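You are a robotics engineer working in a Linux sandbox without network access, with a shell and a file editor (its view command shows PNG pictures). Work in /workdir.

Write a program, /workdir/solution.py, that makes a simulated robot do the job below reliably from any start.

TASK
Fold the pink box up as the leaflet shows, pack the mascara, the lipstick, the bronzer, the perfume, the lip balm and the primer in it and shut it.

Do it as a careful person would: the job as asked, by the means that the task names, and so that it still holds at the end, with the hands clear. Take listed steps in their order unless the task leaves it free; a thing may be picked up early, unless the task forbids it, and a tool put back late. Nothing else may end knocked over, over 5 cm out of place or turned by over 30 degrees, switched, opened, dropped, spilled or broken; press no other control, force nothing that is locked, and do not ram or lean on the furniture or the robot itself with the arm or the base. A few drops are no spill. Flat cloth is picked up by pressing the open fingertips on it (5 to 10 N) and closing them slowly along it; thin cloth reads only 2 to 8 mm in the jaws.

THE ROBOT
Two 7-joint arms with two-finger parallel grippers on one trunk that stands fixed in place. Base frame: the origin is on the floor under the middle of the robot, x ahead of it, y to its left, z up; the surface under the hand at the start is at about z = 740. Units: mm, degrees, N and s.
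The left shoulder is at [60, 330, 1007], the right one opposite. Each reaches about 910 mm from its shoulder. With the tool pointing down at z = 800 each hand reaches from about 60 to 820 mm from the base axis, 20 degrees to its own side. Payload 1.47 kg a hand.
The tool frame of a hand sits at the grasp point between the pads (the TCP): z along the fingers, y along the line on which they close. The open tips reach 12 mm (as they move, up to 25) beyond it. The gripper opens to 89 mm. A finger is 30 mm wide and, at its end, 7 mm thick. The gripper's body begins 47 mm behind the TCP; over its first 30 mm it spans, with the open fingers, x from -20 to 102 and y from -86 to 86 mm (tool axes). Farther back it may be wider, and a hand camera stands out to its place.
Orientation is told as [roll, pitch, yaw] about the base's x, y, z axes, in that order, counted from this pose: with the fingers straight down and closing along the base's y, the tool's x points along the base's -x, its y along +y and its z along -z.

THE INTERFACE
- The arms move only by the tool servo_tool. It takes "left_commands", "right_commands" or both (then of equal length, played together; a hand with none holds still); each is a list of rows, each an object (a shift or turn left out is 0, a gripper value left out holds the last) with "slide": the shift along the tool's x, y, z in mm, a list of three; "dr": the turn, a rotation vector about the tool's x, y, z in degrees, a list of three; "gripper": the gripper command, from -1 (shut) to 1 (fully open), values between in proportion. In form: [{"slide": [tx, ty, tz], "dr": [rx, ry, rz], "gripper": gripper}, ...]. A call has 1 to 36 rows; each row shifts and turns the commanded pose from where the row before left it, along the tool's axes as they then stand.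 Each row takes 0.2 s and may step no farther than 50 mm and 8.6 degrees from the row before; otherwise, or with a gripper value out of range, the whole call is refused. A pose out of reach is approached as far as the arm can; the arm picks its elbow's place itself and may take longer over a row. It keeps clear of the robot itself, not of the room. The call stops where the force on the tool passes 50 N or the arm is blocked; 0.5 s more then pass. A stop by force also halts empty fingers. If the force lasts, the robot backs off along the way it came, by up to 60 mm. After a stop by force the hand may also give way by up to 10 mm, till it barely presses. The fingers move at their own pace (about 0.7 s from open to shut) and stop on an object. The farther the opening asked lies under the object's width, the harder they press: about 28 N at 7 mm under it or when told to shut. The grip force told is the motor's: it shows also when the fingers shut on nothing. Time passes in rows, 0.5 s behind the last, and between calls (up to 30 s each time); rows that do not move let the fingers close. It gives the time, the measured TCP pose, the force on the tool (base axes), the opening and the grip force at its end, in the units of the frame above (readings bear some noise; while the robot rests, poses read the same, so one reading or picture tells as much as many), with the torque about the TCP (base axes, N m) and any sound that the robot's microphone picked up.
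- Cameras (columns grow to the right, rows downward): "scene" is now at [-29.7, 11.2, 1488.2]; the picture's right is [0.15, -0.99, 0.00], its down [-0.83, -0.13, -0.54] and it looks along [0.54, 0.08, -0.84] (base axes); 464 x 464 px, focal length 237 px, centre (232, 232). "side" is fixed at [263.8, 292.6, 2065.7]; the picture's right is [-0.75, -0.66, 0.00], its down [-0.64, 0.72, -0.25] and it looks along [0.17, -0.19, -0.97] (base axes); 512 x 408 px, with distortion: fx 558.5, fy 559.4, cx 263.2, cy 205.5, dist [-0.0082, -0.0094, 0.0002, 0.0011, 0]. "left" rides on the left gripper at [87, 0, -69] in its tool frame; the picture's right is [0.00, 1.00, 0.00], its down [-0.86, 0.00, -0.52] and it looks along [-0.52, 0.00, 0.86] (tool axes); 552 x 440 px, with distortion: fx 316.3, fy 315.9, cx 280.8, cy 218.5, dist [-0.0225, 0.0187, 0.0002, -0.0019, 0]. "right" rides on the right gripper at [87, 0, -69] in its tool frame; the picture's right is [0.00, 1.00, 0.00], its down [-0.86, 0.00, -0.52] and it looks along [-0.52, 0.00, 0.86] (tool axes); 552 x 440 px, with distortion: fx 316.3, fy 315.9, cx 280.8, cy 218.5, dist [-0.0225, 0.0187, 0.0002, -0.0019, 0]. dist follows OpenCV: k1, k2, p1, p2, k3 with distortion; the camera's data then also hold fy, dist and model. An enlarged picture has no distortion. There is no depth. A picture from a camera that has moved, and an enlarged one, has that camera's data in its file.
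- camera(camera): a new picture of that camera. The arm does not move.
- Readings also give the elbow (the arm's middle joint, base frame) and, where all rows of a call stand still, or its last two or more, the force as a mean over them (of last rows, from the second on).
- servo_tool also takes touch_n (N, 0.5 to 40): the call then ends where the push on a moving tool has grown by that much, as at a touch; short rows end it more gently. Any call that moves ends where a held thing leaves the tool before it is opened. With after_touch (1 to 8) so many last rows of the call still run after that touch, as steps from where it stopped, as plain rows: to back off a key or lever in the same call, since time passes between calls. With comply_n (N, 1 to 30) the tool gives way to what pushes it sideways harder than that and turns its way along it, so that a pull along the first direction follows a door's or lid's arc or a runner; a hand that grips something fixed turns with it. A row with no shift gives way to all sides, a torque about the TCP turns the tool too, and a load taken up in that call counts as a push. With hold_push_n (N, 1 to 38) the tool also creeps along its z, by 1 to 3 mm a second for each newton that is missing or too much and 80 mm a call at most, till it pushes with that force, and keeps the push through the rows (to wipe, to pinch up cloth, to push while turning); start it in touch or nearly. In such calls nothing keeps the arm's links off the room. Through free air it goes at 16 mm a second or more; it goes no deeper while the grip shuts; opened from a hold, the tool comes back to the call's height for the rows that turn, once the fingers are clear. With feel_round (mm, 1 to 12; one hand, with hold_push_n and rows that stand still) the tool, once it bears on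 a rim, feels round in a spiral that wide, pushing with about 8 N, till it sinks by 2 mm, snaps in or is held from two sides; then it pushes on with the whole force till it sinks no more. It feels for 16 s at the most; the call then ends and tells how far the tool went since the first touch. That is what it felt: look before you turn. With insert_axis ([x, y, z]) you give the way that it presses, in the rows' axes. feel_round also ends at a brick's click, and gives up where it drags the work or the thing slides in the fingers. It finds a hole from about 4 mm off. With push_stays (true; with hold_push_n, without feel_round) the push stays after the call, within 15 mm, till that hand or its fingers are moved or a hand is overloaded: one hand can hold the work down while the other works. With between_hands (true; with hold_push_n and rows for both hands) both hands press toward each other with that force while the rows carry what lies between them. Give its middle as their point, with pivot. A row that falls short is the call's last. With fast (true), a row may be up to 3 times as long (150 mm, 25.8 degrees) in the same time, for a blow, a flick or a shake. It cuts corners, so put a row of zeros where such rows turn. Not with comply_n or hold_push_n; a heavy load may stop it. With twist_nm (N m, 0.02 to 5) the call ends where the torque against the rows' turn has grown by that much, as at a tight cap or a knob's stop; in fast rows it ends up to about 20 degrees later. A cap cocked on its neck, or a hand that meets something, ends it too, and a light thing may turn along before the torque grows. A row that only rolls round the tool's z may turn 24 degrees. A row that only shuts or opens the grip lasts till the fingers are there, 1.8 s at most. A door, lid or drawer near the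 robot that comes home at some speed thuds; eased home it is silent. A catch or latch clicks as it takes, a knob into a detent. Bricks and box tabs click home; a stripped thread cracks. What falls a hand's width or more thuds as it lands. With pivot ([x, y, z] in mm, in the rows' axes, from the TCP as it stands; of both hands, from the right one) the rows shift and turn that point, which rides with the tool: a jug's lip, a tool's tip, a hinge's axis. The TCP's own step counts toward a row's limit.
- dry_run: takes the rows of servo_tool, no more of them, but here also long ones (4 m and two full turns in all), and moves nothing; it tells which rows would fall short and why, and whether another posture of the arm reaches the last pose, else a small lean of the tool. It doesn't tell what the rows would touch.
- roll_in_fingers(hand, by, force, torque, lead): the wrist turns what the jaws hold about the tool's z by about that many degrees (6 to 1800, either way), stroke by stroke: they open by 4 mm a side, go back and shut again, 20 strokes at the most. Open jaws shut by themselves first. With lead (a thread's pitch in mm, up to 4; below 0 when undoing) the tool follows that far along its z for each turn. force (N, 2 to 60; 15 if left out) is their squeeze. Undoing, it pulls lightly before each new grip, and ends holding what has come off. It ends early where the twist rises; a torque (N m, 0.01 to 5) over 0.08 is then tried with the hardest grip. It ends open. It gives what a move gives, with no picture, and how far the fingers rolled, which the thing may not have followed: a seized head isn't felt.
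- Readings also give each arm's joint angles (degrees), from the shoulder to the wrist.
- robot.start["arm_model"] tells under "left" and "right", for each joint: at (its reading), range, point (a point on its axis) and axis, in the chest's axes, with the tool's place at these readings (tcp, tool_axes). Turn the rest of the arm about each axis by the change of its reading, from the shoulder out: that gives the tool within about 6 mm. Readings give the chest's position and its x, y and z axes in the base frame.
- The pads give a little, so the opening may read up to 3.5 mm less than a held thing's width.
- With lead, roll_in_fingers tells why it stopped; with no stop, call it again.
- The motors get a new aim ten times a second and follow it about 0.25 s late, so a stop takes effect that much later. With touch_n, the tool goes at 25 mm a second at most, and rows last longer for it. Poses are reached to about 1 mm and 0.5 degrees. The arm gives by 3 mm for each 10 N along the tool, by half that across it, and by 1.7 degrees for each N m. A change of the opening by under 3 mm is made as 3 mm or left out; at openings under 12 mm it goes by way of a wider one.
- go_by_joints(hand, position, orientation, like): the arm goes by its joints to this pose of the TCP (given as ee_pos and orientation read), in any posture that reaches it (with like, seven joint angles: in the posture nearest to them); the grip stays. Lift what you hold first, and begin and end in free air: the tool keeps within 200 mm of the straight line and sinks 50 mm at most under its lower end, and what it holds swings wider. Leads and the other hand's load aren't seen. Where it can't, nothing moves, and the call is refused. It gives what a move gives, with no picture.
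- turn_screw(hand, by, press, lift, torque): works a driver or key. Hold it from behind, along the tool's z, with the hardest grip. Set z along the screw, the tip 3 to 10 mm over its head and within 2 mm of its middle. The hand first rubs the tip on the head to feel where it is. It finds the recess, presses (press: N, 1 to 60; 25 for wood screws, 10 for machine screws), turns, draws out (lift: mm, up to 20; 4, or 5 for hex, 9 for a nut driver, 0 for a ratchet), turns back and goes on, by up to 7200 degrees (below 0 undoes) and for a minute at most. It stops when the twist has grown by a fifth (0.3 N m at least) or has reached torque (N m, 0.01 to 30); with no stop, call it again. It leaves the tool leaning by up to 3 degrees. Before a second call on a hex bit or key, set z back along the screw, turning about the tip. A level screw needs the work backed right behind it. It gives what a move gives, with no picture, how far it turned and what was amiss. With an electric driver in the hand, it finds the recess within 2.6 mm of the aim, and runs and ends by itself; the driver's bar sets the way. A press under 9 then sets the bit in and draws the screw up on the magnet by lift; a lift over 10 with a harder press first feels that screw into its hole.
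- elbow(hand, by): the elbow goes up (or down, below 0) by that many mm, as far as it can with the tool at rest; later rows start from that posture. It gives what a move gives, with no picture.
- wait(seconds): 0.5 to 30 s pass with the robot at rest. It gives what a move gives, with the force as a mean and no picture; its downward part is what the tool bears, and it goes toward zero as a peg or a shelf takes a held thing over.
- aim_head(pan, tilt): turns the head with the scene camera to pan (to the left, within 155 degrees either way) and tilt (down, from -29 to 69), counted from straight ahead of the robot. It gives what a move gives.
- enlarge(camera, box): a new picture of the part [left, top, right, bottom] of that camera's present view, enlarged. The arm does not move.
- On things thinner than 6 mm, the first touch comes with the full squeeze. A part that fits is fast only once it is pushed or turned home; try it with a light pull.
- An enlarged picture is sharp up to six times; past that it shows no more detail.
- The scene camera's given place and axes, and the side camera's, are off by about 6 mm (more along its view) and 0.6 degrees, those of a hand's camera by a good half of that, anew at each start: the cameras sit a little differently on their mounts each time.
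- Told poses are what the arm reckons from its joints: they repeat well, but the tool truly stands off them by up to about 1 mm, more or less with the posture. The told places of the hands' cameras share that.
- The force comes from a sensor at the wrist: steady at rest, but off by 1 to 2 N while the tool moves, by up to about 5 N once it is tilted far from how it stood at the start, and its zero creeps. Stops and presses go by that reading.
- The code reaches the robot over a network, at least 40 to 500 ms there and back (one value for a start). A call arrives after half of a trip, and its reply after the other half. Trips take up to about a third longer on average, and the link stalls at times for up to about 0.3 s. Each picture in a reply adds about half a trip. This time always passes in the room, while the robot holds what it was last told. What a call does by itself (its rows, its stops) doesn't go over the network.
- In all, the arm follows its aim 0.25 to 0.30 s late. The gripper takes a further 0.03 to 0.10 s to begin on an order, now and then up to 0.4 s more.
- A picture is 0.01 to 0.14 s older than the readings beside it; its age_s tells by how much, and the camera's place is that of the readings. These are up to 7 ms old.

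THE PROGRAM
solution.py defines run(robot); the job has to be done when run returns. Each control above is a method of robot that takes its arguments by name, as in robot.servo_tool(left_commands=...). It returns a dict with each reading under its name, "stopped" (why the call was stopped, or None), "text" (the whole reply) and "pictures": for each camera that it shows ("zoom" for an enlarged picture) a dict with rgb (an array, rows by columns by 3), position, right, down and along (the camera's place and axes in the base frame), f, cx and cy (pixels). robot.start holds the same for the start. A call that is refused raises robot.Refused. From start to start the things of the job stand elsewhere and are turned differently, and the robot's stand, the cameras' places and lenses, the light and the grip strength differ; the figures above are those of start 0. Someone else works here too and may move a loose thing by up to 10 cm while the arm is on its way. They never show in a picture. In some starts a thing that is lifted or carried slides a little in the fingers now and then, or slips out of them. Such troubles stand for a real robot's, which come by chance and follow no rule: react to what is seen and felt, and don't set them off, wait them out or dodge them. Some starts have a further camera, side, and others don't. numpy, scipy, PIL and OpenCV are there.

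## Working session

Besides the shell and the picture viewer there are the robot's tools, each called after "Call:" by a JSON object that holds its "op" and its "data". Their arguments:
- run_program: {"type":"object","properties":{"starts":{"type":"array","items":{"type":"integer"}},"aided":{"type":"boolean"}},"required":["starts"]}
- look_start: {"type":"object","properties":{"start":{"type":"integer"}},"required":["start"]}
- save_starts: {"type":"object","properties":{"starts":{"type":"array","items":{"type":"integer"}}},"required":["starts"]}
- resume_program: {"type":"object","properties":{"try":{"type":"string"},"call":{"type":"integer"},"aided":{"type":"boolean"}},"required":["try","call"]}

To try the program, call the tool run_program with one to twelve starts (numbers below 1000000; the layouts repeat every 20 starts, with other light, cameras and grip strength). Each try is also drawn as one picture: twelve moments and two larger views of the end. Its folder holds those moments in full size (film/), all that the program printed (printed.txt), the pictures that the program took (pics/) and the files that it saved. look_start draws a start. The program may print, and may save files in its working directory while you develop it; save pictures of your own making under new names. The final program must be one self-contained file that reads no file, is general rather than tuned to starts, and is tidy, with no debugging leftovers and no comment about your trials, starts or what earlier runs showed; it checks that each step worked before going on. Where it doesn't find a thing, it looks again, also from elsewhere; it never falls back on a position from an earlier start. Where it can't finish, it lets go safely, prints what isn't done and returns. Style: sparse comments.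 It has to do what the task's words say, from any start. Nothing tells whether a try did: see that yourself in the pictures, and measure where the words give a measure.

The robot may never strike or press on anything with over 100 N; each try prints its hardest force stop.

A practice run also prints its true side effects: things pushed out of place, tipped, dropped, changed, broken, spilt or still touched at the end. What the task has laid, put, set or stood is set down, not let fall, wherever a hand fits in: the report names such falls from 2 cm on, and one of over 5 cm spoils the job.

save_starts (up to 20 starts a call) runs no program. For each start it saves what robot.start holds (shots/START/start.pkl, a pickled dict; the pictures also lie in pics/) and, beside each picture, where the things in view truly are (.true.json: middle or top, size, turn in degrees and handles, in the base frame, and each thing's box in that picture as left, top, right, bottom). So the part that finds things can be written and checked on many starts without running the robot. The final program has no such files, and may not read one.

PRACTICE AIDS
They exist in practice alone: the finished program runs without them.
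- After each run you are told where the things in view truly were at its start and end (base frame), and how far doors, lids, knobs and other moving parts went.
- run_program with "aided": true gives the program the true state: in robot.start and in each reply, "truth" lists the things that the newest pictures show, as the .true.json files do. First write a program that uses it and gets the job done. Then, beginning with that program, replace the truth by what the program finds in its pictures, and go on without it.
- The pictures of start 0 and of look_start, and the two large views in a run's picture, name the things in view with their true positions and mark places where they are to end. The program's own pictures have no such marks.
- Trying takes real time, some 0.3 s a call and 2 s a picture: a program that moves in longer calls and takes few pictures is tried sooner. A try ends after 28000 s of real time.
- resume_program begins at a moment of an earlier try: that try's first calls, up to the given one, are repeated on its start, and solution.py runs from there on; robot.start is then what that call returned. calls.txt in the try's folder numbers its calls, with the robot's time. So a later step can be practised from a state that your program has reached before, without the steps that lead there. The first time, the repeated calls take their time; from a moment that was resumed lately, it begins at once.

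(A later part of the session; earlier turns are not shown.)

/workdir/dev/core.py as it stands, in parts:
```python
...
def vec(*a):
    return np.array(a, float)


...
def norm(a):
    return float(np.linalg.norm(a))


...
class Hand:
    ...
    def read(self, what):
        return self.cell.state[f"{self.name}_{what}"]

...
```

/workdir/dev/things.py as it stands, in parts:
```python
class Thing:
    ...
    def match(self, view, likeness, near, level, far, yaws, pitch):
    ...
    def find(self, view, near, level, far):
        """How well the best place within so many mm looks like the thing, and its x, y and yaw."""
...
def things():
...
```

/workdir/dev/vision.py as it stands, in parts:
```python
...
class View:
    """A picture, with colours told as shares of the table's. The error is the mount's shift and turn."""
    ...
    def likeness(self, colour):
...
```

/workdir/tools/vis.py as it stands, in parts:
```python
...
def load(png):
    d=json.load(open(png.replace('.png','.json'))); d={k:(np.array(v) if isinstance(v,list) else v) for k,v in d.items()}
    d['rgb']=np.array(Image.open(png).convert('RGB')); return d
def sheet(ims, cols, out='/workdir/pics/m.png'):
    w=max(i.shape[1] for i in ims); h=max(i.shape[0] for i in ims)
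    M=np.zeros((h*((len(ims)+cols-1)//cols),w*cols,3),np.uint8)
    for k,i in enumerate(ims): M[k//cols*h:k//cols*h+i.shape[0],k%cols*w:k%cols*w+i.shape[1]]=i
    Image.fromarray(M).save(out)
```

```bash
cd /workdir && cat dev/vision.py dev/main.py dev/dbg.py
```

```text
def both_sides(half):
    return half + [(u, -v) for u, v in reversed(half)]


def blank():
    """The panels of the flat blank: parent, a point of the crease, the way out from it, the outline."""
    panels = {
        "bottom": (None, None, None, both_sides([(-71.6, 101.5), (71.6, 101.5)])),
        "front": ("bottom", (-71.6, 0), (-1, 0), both_sides([(-114.7, 102), (-71.6, 102)])),
        "top": ("front", (-114.7, 0), (-1, 0), both_sides([(-121.5, 98.5), (-114.7, 98.5)])),
        "inner": ("top", (-121.5, 0), (-1, 0),
                  both_sides([(-160.7, 38), (-163.7, 41), (-163.7, 69), (-160.7, 72), (-160.7, 95), (-121.5, 97.5)])),
        "back": ("bottom", (71.6, 0), (1, 0), both_sides([(71.6, 100.5), (114.6, 100.5)])),
        "lid": ("back", (114.6, 0), (1, 0), both_sides([(114.6, 97.5), (248, 97.5)])),
        "flap": ("lid", (248, 0), (1, 0), both_sides([(248, 92), (281.5, 79.5)]))}
    for s, name in ((1, "left"), (-1, "right")):
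        def mirrored(*points):
            return [(u, s * v) for u, v in points]
        side = f"{name} side"
        panels[side] = "bottom", (0, s * 101.5), (0, s), mirrored((-68.4, 101.5), (-68.4, 144.6), (68.4, 144.6), (68.4, 101.5))
        panels[f"{name} front ear"] = side, (-68.4, 0), (-1, 0), mirrored(
            (-68.4, 103.5), (-122.4, 103.5), (-122.4, 132), (-105, 142.3), (-68.4, 142.3))
        panels[f"{name} back ear"] = side, (68.4, 0), (1, 0), mirrored(
            (68.4, 103.5), (68.4, 142.3), (99, 142.3), (117, 132), (117, 103.5))
        panels[f"{name} wing"] = "lid", (0, s * 97.5), (0, s), mirrored(
            (122, 97.5), (128, 110), (141, 122), (163, 131), (227, 131), (240, 97.5))
    return panels


PANELS = blank()
CREASES = list(PANELS)[1:]
CAMERAS = ("scene", "left", "right")
PINK = 0.11
HUES = {"purple": (-104, 0.10), "red": (-6, 0.27), "gold": (43, 0.13), "yellow": (50, 0.24), "teal": (180, 0.135),
        "slate": (-143, 0.036)}


def unfold(shape):
    """Each panel's turn and shift into the base frame. A shape is x, y, yaw and the creases' angles."""
    placed = {"bottom": (spin(shape[2]), vec(shape[0], shape[1], TABLE + CARD / 2))}
    for name, angle in zip(CREASES, shape[3:]):
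        parent, point, out, _ = PANELS[name]
        (R, t), fold, point = placed[parent], turn(angle * vec(out[1], -out[0], 0)), vec(*point, 0)
        placed[name] = R @ fold, t + R @ (point - fold @ point)
    return placed


def faces(shape, eye):
    """The outline of each panel's face toward the eye."""
    for name, (R, t) in unfold(shape).items():
        lift = CARD / 2 * np.sign((eye - t) @ R[:, 2])
        yield name, np.array([(*p, lift) for p in PANELS[name][3]]), R, t


def ramp(x, none, full):
    return np.clip((x - none) / (full - none), 0, 1)


def paint(size, outlines):
    mask = np.zeros(size, np.uint8)
    for outline in outlines:
        cv2.fillPoly(mask, [np.round(np.clip(outline, -4000, 4000) * 16).astype(np.int32)], 1, shift=4)
    return mask


def sample(image, q):
    q = np.asarray(q, np.float32)
    flat = q.reshape(-1, q.shape[-2], 2)
    out = cv2.remap(image, flat[..., 0], flat[..., 1], cv2.INTER_LINEAR)
    return out.reshape(q.shape[:-1] + image.shape[2:])


def grid(low, high, pitch, z):
    x, y = np.meshgrid(np.arange(low[0], high[0], pitch), np.arange(low[1], high[1], pitch))
    return np.dstack([x, y, np.full(x.shape, z)])


class View:
    """A picture, with colours told as shares of the table's. The error is the mount's shift and turn."""

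    def __init__(self, name, data, white=None, error=np.zeros(6)):
        self.name, self.data, self.error = name, data, error
        self.axes = np.column_stack([data["right"], data["down"], data["along"]])
        rgb = cv2.GaussianBlur(np.asarray(data["rgb"], np.float32), (0, 0), 0.7)
        self.size = rgb.shape[:2]
        self.white = self.table_colour(rgb) if white is None else white
        self.rgb = rgb / self.white.astype(np.float32)
        self.light = self.rgb.mean(2)
        self.shares = (self.rgb + 0.01) / (3 * self.light[..., None] + 0.03)
        self.pink = np.clip((1 - 3 * self.shares[..., 1]) / PINK, -0.3, 1.2) * np.clip(self.light / 0.12 - 1, 0, 1)
        self.pink[(self.shares[..., 0] < self.shares[..., 2] - 0.02)] = 0

    @property
    def eye(self):
        return self.data["position"] + self.axes @ self.error[:3]

    def table_colour(self, rgb):
        q = self.project(grid((380, -350), (720, 480), 6, TABLE)).reshape(-1, 2)
        colours = sample(rgb, q[self.shows(q)])
        colours = colours[colours[:, 1] > 0.6 * np.percentile(colours[:, 1], 90)]
        green = colours[:, 1] / colours.sum(1)
        return np.median(colours[green >= np.median(green)], 0)

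    def likeness(self, colour):
        r, g, b = np.moveaxis(self.shares, 2, 0)
        strength = np.linalg.norm(self.shares - 1 / 3, axis=2)
        if colour == "white":
            return ramp(self.light, 0.75, 1.15) * ramp(strength, 0.05, 0.03)
        if colour == "black":
            dark = ramp(self.light, 0.5, 0.36) * ramp(strength, 0.1, 0.06)
            # The fingers are as dark, but they reach to the picture's rim.
            _, blobs = cv2.connectedComponents(np.uint8(self.light < 0.4))
            return dark * ~np.isin(blobs, blobs[-1][blobs[-1] > 0])
        hue, usual = HUES[colour]
        off = wrap(np.degrees(np.arctan2(np.sqrt(3) * (g - b), 2 * r - g - b)) - hue)
        return ramp(abs(off), 18 + 1 / usual, 8 + 0.6 / usual) * ramp(strength / usual, 0.4, 0.7)

    def depth(self, points):
        return (points - self.eye) @ self.axes[:, 2]

    def project(self, points, error=None):
        error, data = self.error if error is None else error, self.data
        d = ((points - data["position"]) @ self.axes - error[:3]) @ turn(error[3:])
        z = np.maximum(d[..., 2], 5.0)
        x, y = d[..., 0] / z, d[..., 1] / z
        if "dist" in data:
            k1, k2, p1, p2, k3 = data["dist"]
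            r2 = np.minimum(x * x + y * y, 1.5)
            swell = 1 + r2 * (k1 + r2 * (k2 + r2 * k3))
            a, b = np.clip(x, -1.2, 1.2), np.clip(y, -1.2, 1.2)
            x, y = x * swell + 2 * p1 * a * b + p2 * (r2 + 2 * a * a), y * swell + p1 * (r2 + 2 * b * b) + 2 * p2 * a * b
        return np.stack([data["cx"] + data["f"] * x, data["cy"] + data.get("fy", data["f"]) * y], -1) - 0.5 * ("dist" not in data)

    def shows(self, q, margin=2):
        return (q > margin).all(-1) & (q[..., 0] < self.size[1] - 1 - margin) & (q[..., 1] < self.size[0] - 1 - margin)

    def silhouette(self, shape):
        outlines = []
        for _, outline, R, t in faces(shape, self.eye):
            ring = outline @ R.T + t
            ring = (ring[:, None] + np.linspace(0, 1, 6, endpoint=False)[:, None] * (np.roll(ring, -1, 0) - ring)[:, None])
            outlines.append(self.project(ring.reshape(-1, 3)))
        return paint(self.size, outlines)

    def stray(self, shape):
        """The area of pink, in square mm, that shows where the flat blank would lie but the shape does not."""
        scale = self.depth(vec(*shape[:2], TABLE)) / self.data["f"]
        if scale < 0.1:
            return 0.0
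        rim = cv2.distanceTransform(1 - self.silhouette(shape), cv2.DIST_L2, 3) * scale
        beside = (rim > 7) & (self.silhouette(np.pad(shape[:3], (0, len(CREASES)))) > 0)
        return float((beside & (self.pink > 0.7)).sum() * scale ** 2)

    def edges(self, shape, within):
        """Points on the box's silhouette, and the pink edges found across it within so many mm."""
        mask, names, local, world, along = self.silhouette(shape).astype(np.float32), [], [], [], []
        for name, outline, R, t in faces(shape, self.eye):
            for a, b in zip(outline, np.roll(outline, -1, 0)):
                n = int(norm(b - a) // 6)
                for point in a + (np.arange(n)[:, None] + 0.5) / max(n, 1) * (b - a):
                    names.append(name), local.append(point), world.append(R @ point + t), along.append(R @ (b - a) / norm(b - a))
        names, local, world = np.array(names), np.array(local), np.array(world)
        q, depth = self.project(world), self.depth(world)
        tangent = self.project(world + along) - q
        tangent /= np.linalg.norm(tangent, axis=1, keepdims=True) + 1e-9
        normal, scale = tangent[:, ::-1] * (1, -1), np.maximum(depth, 1) / self.data["f"]
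        width = np.clip(2.5 / scale, 2.5, 8)[:, None]
        filled = sample(mask, q + width * normal) - sample(mask, q - width * normal)
        normal *= -np.sign(filled)[:, None]
        keep = (abs(filled) > 0.9) & self.shows(q, 6) & (depth > 40)
        if not keep.any():
            return None
        names, local, q, tangent, normal, scale, width = (x[keep] for x in (names, local, q, tangent, normal, scale, width))
        stride = width / 4
        n = int(min(80, np.ceil((within / scale[:, None] / stride).max()))) + 5
        offset = np.arange(-n, n + 1) * stride
        line = q[:, None] + offset[..., None] * normal[:, None]
        pink = np.mean([sample(self.pink, line + k * (0.7 * width * tangent)[:, None]) for k in (-1, 0, 1)], 0)
        total = np.cumsum(np.minimum(pink, 1), 1)
        at = np.arange(5, 2 * n - 4)
        inside, outside = (total[:, at - 1] - total[:, at - 5]) / 4, (total[:, at + 4] - total[:, at]) / 4
        way = offset[:, at] * scale[:, None]
        score = (inside - outside) * (1 - 0.3 * abs(way) / within) * (abs(way) <= within) * self.shows(line[:, at], 4)
        rows, best = np.arange(len(q)), score.argmax(1)
        span = at[best][:, None] + np.arange(-4, 5)
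        around = pink[rows[:, None], span]
        high, low = around[:, :2].mean(1), around[:, -2:].mean(1)
        around = around * sample(self.light, line[rows[:, None], span])
        around -= around[:, -2:].mean(1, keepdims=True)
        part = np.clip(around / np.maximum(around[:, :2].mean(1, keepdims=True), 0.02), 0, 1).sum(1) - 4.5
        found = q + (offset[rows, at[best]] + part * stride[:, 0])[:, None] * normal
        lit = sample(self.light, found + 1.3 * width * normal) > 0.5 * sample(self.light, found - 1.3 * width * normal)
        good = (score[rows, best] > 0.35) & (high - low > 0.55) & (low < 0.4) & lit
        return [x[good] for x in (names, local, found, normal, scale)] if good.any() else None

    def misses(self, edges, placed, error):
        names, local, found, normal, scale = edges
        world = np.empty_like(local)
        for name in set(names):
            R, t = placed[name]
            world[names == name] = local[names == name] @ R.T + t
        return ((self.project(world, error) - found) * normal).sum(1) * scale


class Eyes:
    """Fits the box to the pictures, and learns on the way how the cameras sit on their mounts."""

    def __init__(self, robot):
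        self.robot, self.white = robot, {}
        self.errors = np.zeros(18)
        self.certainty = np.diag(1 / vec(5, 5, 8, *[0.5] * 3, *[2.5, 2.5, 4.5, 0.3, 0.3, 0.3] * 2) ** 2)
        self.first = [self.view(name, robot.start["pictures"].get(name)) for name in CAMERAS]

    def view(self, name, data=None):
        data = data or self.robot.camera(camera=name)["pictures"][name]
        view = View(name, data, self.white.get(name), self.errors.reshape(3, 6)[CAMERAS.index(name)])
        self.white[name] = view.white
        return view

    def zoom(self, points):
        q = self.first[0].project(np.array(points))
        middle, half = (q.min(0) + q.max(0)) / 2, np.clip(np.ptp(q, axis=0).max() / 2, 39, 200)
        middle = np.clip(middle, half, np.array(self.first[0].size[::-1]) - half)
        box = [int(x) for x in (*(middle - half), *(middle + half))]
        return self.view("scene", self.robot.enlarge(camera="scene", box=box)["pictures"]["zoom"])

    def search(self, views, shape, far, yaws):
        """The place within so many mm at which the box covers the most pink."""
        pitch, size = 4.0, 330.0
        plane = grid(shape[:2] - size - far, shape[:2] + size + far, pitch, TABLE + CARD)
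        maps = []
        for view in views:
            q = view.project(plane)
            maps.append((np.minimum(sample(view.pink, q), 1) - 0.3) * view.shows(q) * (view.depth(plane) > 40))
        best, n = (-np.inf, shape), int(2 * size / pitch)
        for yaw in yaws:
            turned, score = vec(*shape[:2], yaw, *shape[3:]), 0
            for view, seen in zip(views, maps):
                rings = [outline @ R.T + t - view.eye for _, outline, R, t in faces(turned, view.eye)]
                rings = [view.eye + ring * (TABLE + CARD - view.eye[2]) / np.minimum(ring[:, 2:], -20) for ring in rings]
                mask = paint((n, n), [(ring[:, :2] - shape[:2] + size) / pitch for ring in rings])
                score = score + cv2.matchTemplate(seen.astype(np.float32), mask.astype(np.float32), cv2.TM_CCORR)
            _, top, _, place = cv2.minMaxLoc(score)
            if top > best[0]:
                best = top, vec(*(shape[:2] - far + pitch * np.array(place)), *turned[2:])
        return best[1]

    def fit(self, views, shape, play, within=(16, 10, 6, 4, 3), learn=False):
        """Gives the shape that fits the pink edges, how unsure each figure is, and the length of edge that agrees."""
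        k = len(shape)
        prior = np.zeros((k + 18, k + 18))
        prior[:k, :k], prior[k:, k:] = np.diag(1 / vec(30, 30, 10, *play) ** 2), self.certainty
        start = np.concatenate([shape, self.errors])
        x = start.copy()
        for limit in within:
            seen = []
            for view in views:
                first = k + 6 * CAMERAS.index(view.name)
                view.error = x[first:first + 6].copy()
                edges = view.edges(x[:k], limit)
                if edges:
                    seen.append((view, edges, first))
            if not seen:
                return shape, np.full(k, np.inf), 0.0

            def misses(x):
                placed = unfold(x[:k])
                return np.concatenate([view.misses(edges, placed, x[first:first + 6]) for view, edges, first in seen])
            miss = misses(x)
            slope = np.column_stack([(misses(x + 0.05 * e) - miss) / 0.05 for e in np.eye(len(x))])
            noise = np.concatenate([np.hypot(1.5, edges[4]) for _, edges, _ in seen])
            step = np.zeros(len(x))
            for tight in (0.5, 0.35, 0.25, 0.25):
                weight = 1 / noise ** 2 / (1 + ((miss + slope @ step) / (tight * limit + 0.4)) ** 2) ** 2
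                curve = prior + slope.T @ (weight[:, None] * slope)
                step = np.linalg.solve(curve, prior @ (start - x) - slope.T @ (weight * miss))
            x += step
        spread = np.linalg.inv(curve)
        if learn:
            self.errors, self.certainty = x[k:], np.linalg.inv(spread[k:, k:] + np.diag(vec(*[0.3, 0.3, 0.3, 0.02, 0.02, 0.02] * 3) ** 2))
        self.seen = seen  #D
        return x[:k], np.sqrt(np.diag(spread))[:k], 6.0 * (abs(miss + slope @ step) < 1.5).sum()


def run(robot):
    robot = Proxy(robot)  #D
    job = Job(robot)
    steps = job.steps()
    if STATE: restore(job, STATE)  #D
    for i, (what, step) in enumerate(steps):
        if STATE and i < STATE['step']: continue  #D
        if i > LAST: return  #D
        save(job, i); log('STEP', i, what, 'n=%d t=%.0f' % (robot.n, job.cell.state['clock']))  #D
        try:
            step()
        except (Failed, robot.Refused) as trouble:
            log('FAILED', trouble)  #D
            job.look()  #D
            print(f"Not done, as {trouble}: {', '.join(what for what, _ in steps[i:])}.")
            return

np.set_printoptions(suppress=True, precision=1, linewidth=250)
def log(*a):
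    with open('log.txt', 'a') as f: print(*a, file=f)
class Proxy:
    def __init__(s, robot, n=0): s.r, s.n, s.start, s.Refused, s.truth, s.pic = robot, n, robot.start, robot.Refused, {}, 0
    def __getattr__(s, name):
        def call(**k):
            s.n += 1
            r = getattr(s.r, name)(**k)
            if name in ('camera', 'enlarge'):
                for t in r.get('truth', []): s.truth[t['name']] = t
            else: s.truth = {}
            return r
        return call
def note(cell):
    t = cell.state['text']
    extra = [l for l in t.split('\n') if not l.startswith(('clock', 'left_', 'right_', 'chest', 'head', 'stops so', 'left joints', 'right joints')) and 'changed by as much as was asked' not in l]
    if extra: log('   #', ' | '.join(e[:130] for e in extra))
NAMES = {'front wall': 'front', 'wall top': 'top', 'inner wall': 'inner', 'back wall': 'back', 'lid flap': 'flap', 'left lid wing': 'left wing', 'right lid wing': 'right wing'}
def short(n): return ''.join({'left': 'L', 'right': 'R', 'front': 'f', 'back': 'b'}.get(w, w) if ' ' in n else w for w in n.split())
def true_angles(T): return {NAMES.get(n[9:], n[9:]): t['now'] for n, t in T.items() if 'now' in t}
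def true_box(T):
    t = T.get('pink box')
    if not t: return None
    yaw = t['yaw'] + 90
    for n in ('pink box front wall', 'pink box back wall'):
        if n in T:
            a = np.array(T[n]['axis']); a = a * np.sign(a[1]); yaw = (yaw + 2 * np.degrees(np.arctan2(-a[0], a[1]))) / 3; break
    return vec(*t['centre'][:2], yaw)
def peek(job, tag, cam):
    if not PEEK: return
    robot = job.cell.robot; robot.camera(camera=cam)
    log('    SEE', tag, 'n=%d' % robot.n, ' '.join('%s=%.0f' % (short(n), a) for n, a in true_angles(robot.truth).items() if abs(a - job.expected[n][0]) > 2.5), true_box(robot.truth))
def show(job, hand, tag='', side=0):
    log('   ', tag, hand.name[0], job.box.local(hand.pose.tip(side)), 'F', spin(-job.box.yaw) @ hand.force, 'w', hand.read('grip_width'))
def judge(job, views, fitted, doubt, agreed):
    robot = job.cell.robot; T = robot.truth; b = true_box(T); A = true_angles(T)
    ang = ' '.join('%s=%.0f/%s' % (short(n), a, '%.0f' % A[n] if n in A else '?') for n, a in zip(CREASES, fitted[3:]) if abs(a - job.expected[n][0]) > 3 or abs(A.get(n, a) - a) > 3)
    bad = b is not None and (norm(b[:2] - fitted[:2]) > 4 or abs(b[2] - fitted[2]) > 2)
    log('  LOOK' + (' BAD' if bad else ''), 'n=%d' % robot.n, fitted[:3], 'moved', fitted[:3] - job.shape[:3], 'err', None if b is None else fitted[:3] - b, 'sd', doubt[:3], 'L%d' % agreed, 'stray', [int(v.stray(fitted)) for v in views], ang)
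    import pickle
    with open('looks.pkl', 'ab') as f: pickle.dump(dict(n=robot.n, shape=job.shape, play=[p for _, p in job.expected.values()], fitted=fitted, box=b, angles=A, errors=job.eyes.errors, certainty=job.eyes.certainty, white=dict(job.eyes.white), eyes=[v.data['position'] for v in views]), f)
    if bad and RESCUE: fitted = vec(*b, *fitted[3:])
    return fitted
def told(job, item, score, at, tag):
    t = job.cell.robot.truth.get(item.name)
    log('   ', item.name, tag, '%.2f' % score, at, 'err', t and vec(*(at[:2] - t['centre'][:2]), 0 if item.disc else wrap(2 * (at[2] - t['yaw'])) / 2))
def save(job, i):
    import pickle
    P = lambda p: (p.p, p.yaw, p.lean, p.width)
    s = dict(step=i, n=job.cell.robot.n, box=job.box and (*job.box.origin[:2], job.box.yaw), nearest=job.nearest, expected=job.expected, seen=job.seen,
             held=job.held and (job.held[0].sign, *job.held[1:]), aims=[P(h.aim) for h in job.hands.values()], zeros=[h.zero for h in job.hands.values()],
             at=[t.at for t in [job.board] + job.items], errors=job.eyes.errors, certainty=job.eyes.certainty, white=job.eyes.white)
    with open('state%02d.pkl' % i, 'wb') as f: pickle.dump(s, f)
def restore(job, s):
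    job.cell.robot.n = s['n']; job.box = Frame(*s['box']); job.nearest = s['nearest']; job.expected = s['expected']; job.seen = s['seen']
    for h, a, z in zip(job.hands.values(), s['aims'], s['zeros']): h.aim, h.zero = Pose(*a), z
    if s['held']: job.holder = job.hands[s['held'][0]]; job.held = (job.holder, *s['held'][1:]); job.anchor = job.holder.pose
    for t, a in zip([job.board] + job.items, s['at']): t.at = a
    job.eyes.errors, job.eyes.certainty, job.eyes.white = s['errors'], s['certainty'], s['white']
```

```bash
cd /workdir && cat dev/things.py
```

```text
class Thing:
    """A block or a disc, told by colours that reach so far down from its top."""

    def __init__(self, name, size, colours, down=None, slot=None, disc=False):
        self.name, self.colours, self.slot, self.disc = name, colours, slot, disc
        self.length, self.width, self.height = size
        self.down, self.at = down or self.height, None

    def outline(self, yaw):
        if self.disc:
            return self.length / 2 * np.array([(cos(a), sin(a)) for a in range(0, 360, 12)])
        return np.array(both_sides([(-self.length, self.width), (self.length, self.width)])) / 2 @ spin(yaw)[:2, :2].T

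    def stencil(self, yaw, eye, pitch):
        """What counts for and against the thing on the plane of its top, as seen from the eye."""
        n = int((np.hypot(self.length, self.width) / 2 + self.down * norm(eye[:2]) / eye[2] + 10) / pitch)
        top = self.outline(yaw)
        foot = top + (eye[:2] - top) * self.down / (eye[2] + self.down)
        mask = paint((2 * n + 1,) * 2, [cv2.convexHull(np.float32(np.vstack([top, foot]) / pitch + n))[:, 0]])
        ring = (cv2.distanceTransform(1 - mask, cv2.DIST_L2, 3) <= 6 / pitch) & (mask == 0)
        return cv2.GaussianBlur(np.float32(mask / mask.sum() - ring / ring.sum()), (0, 0), 1 / pitch)

    def match(self, view, likeness, near, level, far, yaws, pitch):
        z, steps, yaws = TABLE + level + self.height, int(far / pitch), [0] if self.disc else yaws
        stencils = [self.stencil(yaw, view.eye - (*near[:2], z), pitch) for yaw in yaws]
        half = (steps + len(stencils[0]) // 2) * pitch
        plane = grid(near[:2] - half, near[:2] + half + pitch / 2, pitch, z)
        q = view.project(plane)
        seen = np.float32(np.where(view.shows(q) & (view.depth(plane) > 40), sample(likeness, q), 0.3))
        scores = np.array([cv2.matchTemplate(seen, stencil, cv2.TM_CCORR) for stencil in stencils])
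        k, row, column = np.unravel_index(scores.argmax(), scores.shape)
        return scores.max(), vec(*(near[:2] + pitch * (vec(column, row) - steps)), yaws[k])

    def find(self, view, near, level, far):
        """How well the best place within so many mm looks like the thing, and its x, y and yaw."""
        likeness = np.float32(np.max([view.likeness(colour) for colour in self.colours], 0))
        rough, yaws = max(2.0, self.width / 40), range(0, 180, 10)
        _, at = self.match(view, likeness, near, level, far, yaws, rough)
        _, at = self.match(view, likeness, at, level, 8 * rough, yaws, rough / 2)
        return self.match(view, likeness, at, level, 2 * rough, at[2] + np.arange(-8, 9, 2), rough / 4)


def things():
    board = Thing("board", (250, 200, 8), ["slate"])
    return board, [
        Thing("mascara", (96, 19, 19), ["purple"], slot=(36, 40)),
        Thing("lipstick", (72, 20, 20), ["red", "gold"], slot=(36, -50)),
        Thing("bronzer", (48, 48, 18), ["black"], slot=(-18, -64), disc=True),
        Thing("perfume", (42, 34, 26), ["teal"], slot=(-18, -15)),
        Thing("lip balm", (36, 36, 20), ["yellow"], down=7, slot=(-18, 28), disc=True),
        Thing("primer", (34, 34, 24), ["white"], down=8, slot=(-18, 71), disc=True)]
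```

```bash
cd /workdir && ls runs | tail -12 && cat runs/061_start3/log.txt | cut -c1-260 && ls runs/060_start0/pics | head -12 && diff dev/fold.py dev/fold_x.py
```

```text
053_start0
054_start0
055_start0
056_start0
057_start0
058_start0
059_start0
060_start0
060_start12
060_start19
060_start3
061_start3
STEP 8 the front wall n=112 t=204
    table l [-182.9  -40.7   -0.1] F [-0.7  1.6  5.2] w 0.0
    edge felt 1.9 l [-178.4  -40.9    0. ] F [-16.   -1.4   8.3] w 0.0
    lift l [-177.5  -39.7    4.9] F [-10.8   0.6   0.7] w 0.0
    SEE lift n=122  [462. 225.   0.]
    lift l [-176.2  -39.4   12.4] F [-10.4   0.2   0.5] w 0.0
    SEE lift n=124 inner=3 top=3 front=4 [463. 225.   0.]
    lift l [-174.5  -39.5   19.4] F [-9.8  2.8  0.6] w 0.0
    SEE lift n=126 inner=5 top=6 front=6 [463. 225.   0.]
    lift l [-171.8  -39.4   27.7] F [-10.3   1.5   1.5] w 0.0
    SEE lift n=128 inner=8 top=9 front=9 [463. 225.   0.]
    lift l [-169.3  -39.6   34.4] F [-9.6  2.3  1.6] w 0.0
    SEE lift n=130 inner=10 top=11 front=11 [463. 225.   0.]
    lift l [-165.6  -39.7   41.1] F [-8.9  2.8  2.2] w 0.0
    SEE lift n=132 inner=12 top=13 front=14 [463. 225.   0.]
    lift l [-156.9  -42.3   49.3] F [ 0.1 -0.5  0. ] w 0.0
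    SEE lift n=134  [463. 225.   0.]
    lift l [-151.9  -42.1   55.4] F [ 0.2 -0.6  0. ] w 0.0
    SEE lift n=136  [463. 225.   0.]
    lift l [-147.5  -42.4   61.1] F [-0.5 -0.3 -0.1] w 0.0
    SEE lift n=138  [463. 225.   0.]
    lift l [-144.7  -42.3   63.2] F [-0.2 -0.1  0. ] w 0.0
    SEE lift n=140  [463. 225.   0.]
    lifted l [-144.7  -42.3   63.2] F [-0.2 -0.1  0. ] w 0.0
    table l [-182.1  -40.5   -0.2] F [-1.1  1.7  5.5] w 0.0
    edge felt 1.6 l [-178.1  -39.6   -0.2] F [-16.7  -2.    5.6] w 0.0
    lift l [-177.6  -39.     4.8] F [-12.9  -0.4  -0.4] w 0.0
    SEE lift n=151  [466.  225.   -0.7]
    lift l [-176.4  -38.7   11.9] F [-12.9   1.2   0.4] w 0.0
    SEE lift n=153 inner=4 top=4 front=4 [466.  225.   -0.7]
    lift l [-174.8  -38.7   20. ] F [-12.1   2.2   1.4] w 0.0
    SEE lift n=155 inner=7 top=8 front=6 [466.  225.   -0.7]
    lift l [-171.9  -38.7   27.3] F [-12.6   1.7   2.4] w 0.0
    SEE lift n=157 inner=10 top=11 front=8 [466.  225.   -0.7]
    lift l [-168.5  -38.8   34.6] F [-11.7   1.6   2.6] w 0.0
    SEE lift n=159 inner=12 top=13 front=10 [466.  225.   -0.7]
    lift l [-164.2  -38.7   41.7] F [-10.2   2.5   2.5] w 0.0
    SEE lift n=161 inner=14 top=16 front=13 [466.  225.   -0.7]
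    lift l [-159.2  -39.7   48.3] F [-8.4  2.3  1.9] w 0.0
    SEE lift n=163 inner=14 top=21 front=16 [466.  225.   -0.7]
    lift l [-153.9  -40.    54. ] F [-6.6  1.9  1.4] w 0.0
    SEE lift n=165 inner=14 top=25 front=19 [466.  225.   -0.7]
    lift l [-148.9  -40.2   60.1] F [-5.8  1.5  1.5] w 0.0
    SEE lift n=167 inner=14 top=25 front=24 [466.  225.   -0.7]
    lift l [-145.8  -40.6   63.2] F [-4.8  0.9  0.4] w 0.0
    SEE lift n=169 inner=13 top=26 front=26 [466.  225.   -0.7]
    lifted l [-145.8  -40.6   63.2] F [-4.8  0.9  0.4] w 0.0
    up l [-129.6  -40.8   69. ] F [-4.7 -1.8  2.5] w 0.0
  LOOK n=174 [464.1 225.1  -0.5] moved [ 0.3  0.2 -0.3] err [-1.9  0.1  0.2] sd [0.8 0.5 0.2] L858 stray [0, 0, 0] Lside=59/? Lbear=85/?
000_left.json
000_left.png
000_right.json
000_right.png
000_scene.json
000_scene.png
000_side.json
000_side.png
004_zoom.json
004_zoom.png
005_left.json
005_left.png
222c222,223
<                 hand.move(*[corner(felt + length * cos(a), length * sin(a)).shifted(give) for a in np.linspace(0, 45, 6 + int(length / 6))[1:]])
---
>                 way = [corner(felt + length * cos(a), length * sin(a)).shifted(give) for a in np.linspace(0, 45, 6 + int(length / 6))[1:]]
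>                 for k in range(0, len(way), 2): hand.move(*way[k:k + 2]); show(self, hand, 'lift'); peek(self, 'lift', 'right')
269,270d269
<         self.roll_front()
<         self.lock_front()
```

View /workdir/runs/060_start0/pics/006_right.png

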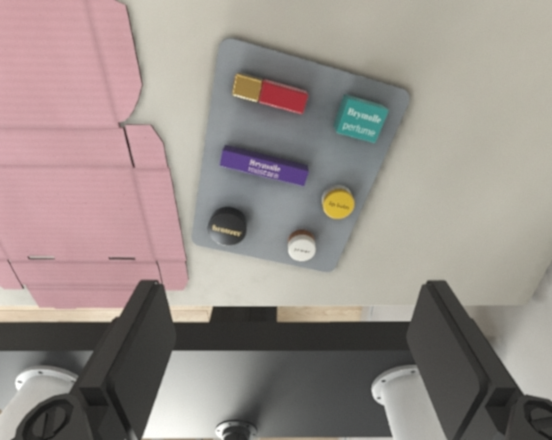

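```bash
cd /workdir && cat tools/vis.py && grep -n "board" runs/060_start*/log.txt && cat tools/t7.py
```

```text
import sys, json, pickle, time, numpy as np, cv2
from PIL import Image
src=open('/workdir/dev/core.py').read()+open('/workdir/dev/vision.py').read()+open('/workdir/dev/things.py').read()
exec(src)
np.set_printoptions(precision=1, suppress=True, linewidth=220)
class Fake:
    def __init__(s,start): s.start=start
def truth(i):
    T={}
    for c in ('scene','left','right','side'):
        try:
            for x in json.load(open(f'/workdir/shots/{i}/pics/000_{c}.true.json'))['things']: T[x['name']]=x
        except FileNotFoundError: pass
    return T
def true_yaw(T):
    b=T['pink box']; return b['yaw']+90
def draw(view, shape, edges=None, s=2):
    im=np.clip(view.rgb*170,0,255).astype(np.uint8); im=cv2.resize(im,None,fx=s,fy=s,interpolation=cv2.INTER_CUBIC)
    for _,o,R,t in faces(shape,view.eye):
        ring=o@R.T+t
        ring=(ring[:, None] + np.linspace(0, 1, 6, endpoint=False)[:, None] * (np.roll(ring, -1, 0) - ring)[:, None]).reshape(-1,3)
        if view.depth(ring).min()>20: cv2.polylines(im,[np.round(((view.project(ring)+.5)*s-.5)*16).astype(np.int32)],True,(0,0,255),1,cv2.LINE_AA,4)
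    if edges:
        m=view.misses(edges,unfold(shape),view.error)
        for q,e in zip(edges[2],m): cv2.circle(im,tuple(np.round((q+.5)*s-.5).astype(int)),2,(0,200,0) if abs(e)<1.5 else (255,0,0),-1)
    return im
def load(png):
    d=json.load(open(png.replace('.png','.json'))); d={k:(np.array(v) if isinstance(v,list) else v) for k,v in d.items()}
    d['rgb']=np.array(Image.open(png).convert('RGB')); return d
def sheet(ims, cols, out='/workdir/pics/m.png'):
    w=max(i.shape[1] for i in ims); h=max(i.shape[0] for i in ims)
    M=np.zeros((h*((len(ims)+cols-1)//cols),w*cols,3),np.uint8)
    for k,i in enumerate(ims): M[k//cols*h:k//cols*h+i.shape[0],k%cols*w:k%cols*w+i.shape[1]]=i
    Image.fromarray(M).save(out)
runs/060_start0/log.txt:2:board 0.75 [ 486.2 -100.   166. ]
runs/060_start0/log.txt:4:board 0.54 [466.2 -75.   76. ]
runs/060_start12/log.txt:2:board 0.72 [ 545.  -123.8  120. ]
runs/060_start12/log.txt:4:board 0.74 [ 547.5 -126.2  120. ]
runs/060_start19/log.txt:2:board 0.75 [ 506.2 -137.5  100. ]
runs/060_start19/log.txt:4:board 0.76 [ 502.5 -135.   100. ]
runs/060_start3/log.txt:2:board 0.63 [465. -80.   6.]
runs/060_start3/log.txt:4:board 0.76 [461.2 -82.5   6. ]
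exec(open('/workdir/tools/vis.py').read())
for i in range(20):
    s=pickle.load(open(f'/workdir/shots/{i}/start.pkl','rb')); T=truth(i)
    E=Eyes(Fake(s))
    sh=E.search(E.first, vec(490,150,0,*[0]*len(CREASES)), 200, range(-60,61,4))
    f,sd,L=E.fit(E.first, sh, [0.01]*len(CREASES), learn=True)
    board,items=things()
    t0=time.time()
    for v in (E.first[0],E.first[2]):
        sc,at=board.find(v,vec(500,-120),0,200)
        w=T.get('small work board')
        out=f"{i:2d} {v.name[0]} board {sc:.2f} " + (str((at-[*w['centre'][:2],at[2]-wrap(2*(at[2]-w['yaw']-90))/2]).round().astype(int).tolist()) if w else str(at))
        for it in items:
            sc2,a=it.find(v,at,8,200)
            t=T.get(it.name)
            if t: out+=f" | {it.name[:4]} {sc2:.2f} {a[0]-t['centre'][0]:.0f},{a[1]-t['centre'][1]:.0f}"+('' if it.disc else f",{wrap(2*(a[2]-t['yaw']))/2:.0f}")
        print(out)
print(time.time()-t0)
```

```bash
cd /workdir && cat > tools/t10.py <<'EOF'
exec(open('/workdir/tools/vis.py').read())
looks=[]
with open('/workdir/runs/060_start0/looks.pkl','rb') as f:
    try:
        while True: looks.append(pickle.load(f))
    except EOFError: pass
L=looks[0]; print(L['white'])
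d=load('/workdir/runs/060_start0/pics/006_right.png')
v=View('right',d,L['white']['right'])
v0=View('right',load('/workdir/runs/060_start0/pics/000_right.png'))
v2=View('right',d)
print(v.white, v0.white, v2.white)
board,items=things()
for w in (v,v0,v2): print(board.find(w,vec(500,-120),0,200))
g=lambda w: np.uint8(np.dstack([w.likeness('slate')*255]*3))
sheet([d['rgb'],g(v),np.uint8(np.clip(v0.rgb*170,0,255)),g(v0)],2)
for p in ((230,120),(200,300),(80,300),(290,230),(100,450),(280,350)):
    s=v.shares[p[0],p[1]]; r,gg,b=s; print(p,(s*1000).round(), np.degrees(np.arctan2(np.sqrt(3)*(gg-b),2*r-gg-b)), np.linalg.norm(s-1/3)*1000, v.light[p[0],p[1]]*100)
EOF
python3 tools/t10.py
```

```text
{'scene': array([171.3, 159.9, 147.2], dtype=float32), 'left': array([197.8, 188.5, 179.9], dtype=float32), 'right': array([154.1, 151. , 139.8], dtype=float32)}
[154.1 151.  139.8] [154.1 151.  139.8] [182.3 178.3 164.9]
(np.float32(0.75842345), array([ 481.2, -107.5,  166. ]))
(np.float32(0.74664307), array([488.8, -98.8, 166. ]))
(np.float32(0.7594514), array([ 481.2, -107.5,  166. ]))
(230, 120) [371. 299. 331.] -26.226798796279404 51.271133 117.24887
(200, 300) [312. 329. 360.] -140.27967283525092 34.446552 97.57778
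(80, 300) [322. 326. 351.] -127.62914332774992 22.143988 66.169266
(290, 230) [329. 333. 338.] -141.02405525378776 6.1856947 140.0176
(100, 450) [334. 333. 334.] -45.55605712900659 0.9947313 119.04778
(280, 350) [331. 333. 336.] -147.46508454946704 3.7192214 124.07159
```

View /workdir/pics/m.png

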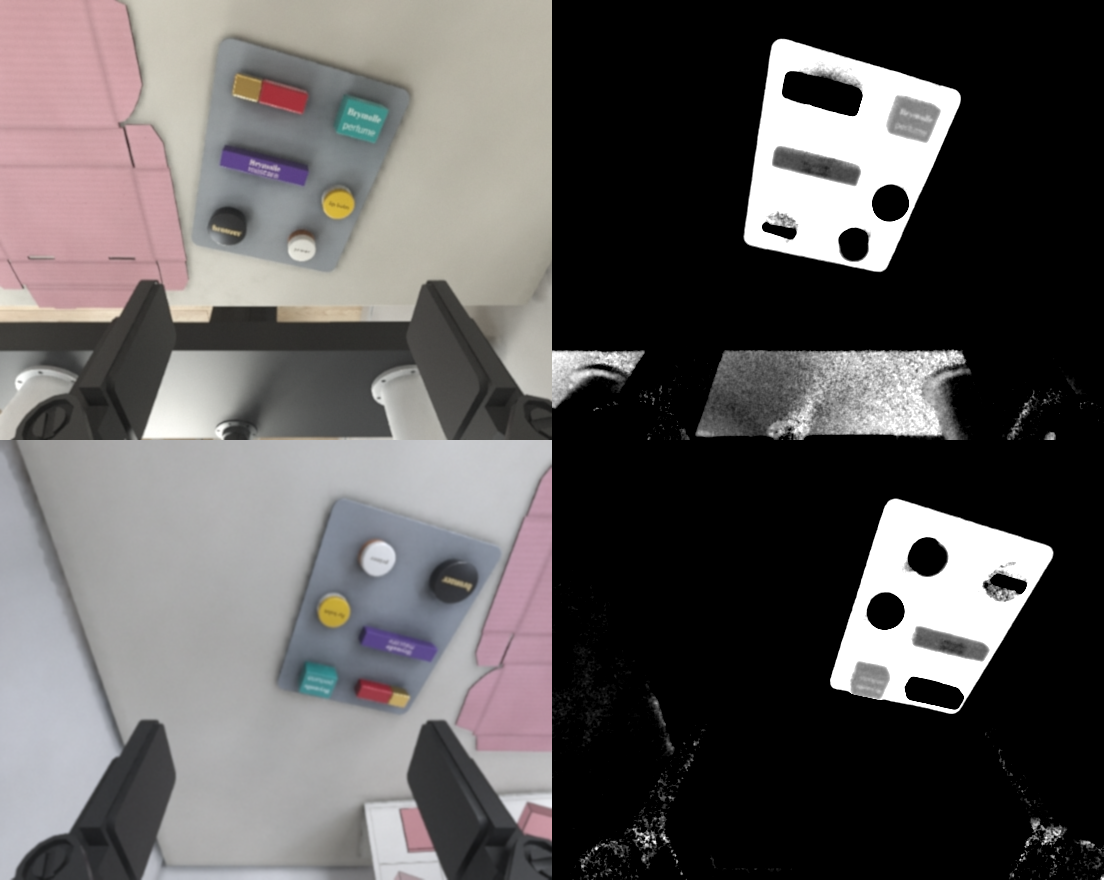

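```bash
cd /workdir && head -8 runs/060_start0/log.txt | cut -c1-220; head -12 runs/060_start0/calls.txt | cut -c1-200; cat >> tools/t10.py <<'EOF'
print(L['errors'])
for nm,png,k in (('scene','004_zoom',0),('left','005_left',1),('right','006_right',2)):
    w=View(nm,load(f'/workdir/runs/060_start0/pics/{png}.png'),L['white'][nm],L['errors'][6*k:6*k+6])
    print(nm, board.find(w,vec(500,-120),0,200))
    lk=np.float32(w.likeness('slate'))
    print('   ',board.match(w,lk,vec(500,-120),0,200,range(0,180,10),5.0))
EOF
python3 tools/t10.py | tail -7
```

```text
STEP 0 finding the box n=0 t=0
board 0.75 [ 486.2 -100.   166. ]
  LOOK n=5 [429.2 181.4  -0.9] moved [-0.4 -1.2 -0.2] err [-0.8  1.4 -0.2] sd [0.6 0.4 0.1] L2694 stray [0, 0, 0] 
board 0.54 [466.2 -75.   76. ]
nearest 264.46321022124675
STEP 1 laying the blank out n=5 t=9
  LOOK n=19 [455.5 253.4  -1. ] moved [ 2.6  3.8 -0.9] err [-0.5  1.4 -0.3] sd [0.7 0.5 0.1] L1866 stray [0, 0, 0] 
STEP 2 the left side n=19 t=31
1 4.7 s go_by_joints
2 9.3 s go_by_joints
3 9.4 s enlarge
4 9.5 s camera
5 9.6 s camera
6 12.7 s servo_tool
7 15.7 s servo_tool
8 18.3 s servo_tool
9 21.1 s servo_tool
10 22.5 s servo_tool
11 23.3 s servo_tool
12 24.7 s servo_tool
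[ 0.1 -2.8  2.5  0.1  0.1 -0.1  0.   1.1 -5.1  0.  -0.1  0.2 -4.6 -0.5 -4.4  0.5 -0.   0.1]
scene (np.float32(0.13053676), array([477.5, -87.5, 172. ]))
    (np.float32(0.12691817), array([465., -90., 170.]))
left (np.float32(0.47726563), array([ 483.8, -101.2,  164. ]))
    (np.float32(0.4365946), array([480., -95., 170.]))
right (np.float32(0.54507804), array([466.2, -76.2,  76. ]))
    (np.float32(0.52939594), array([ 485., -105.,  170.]))
```

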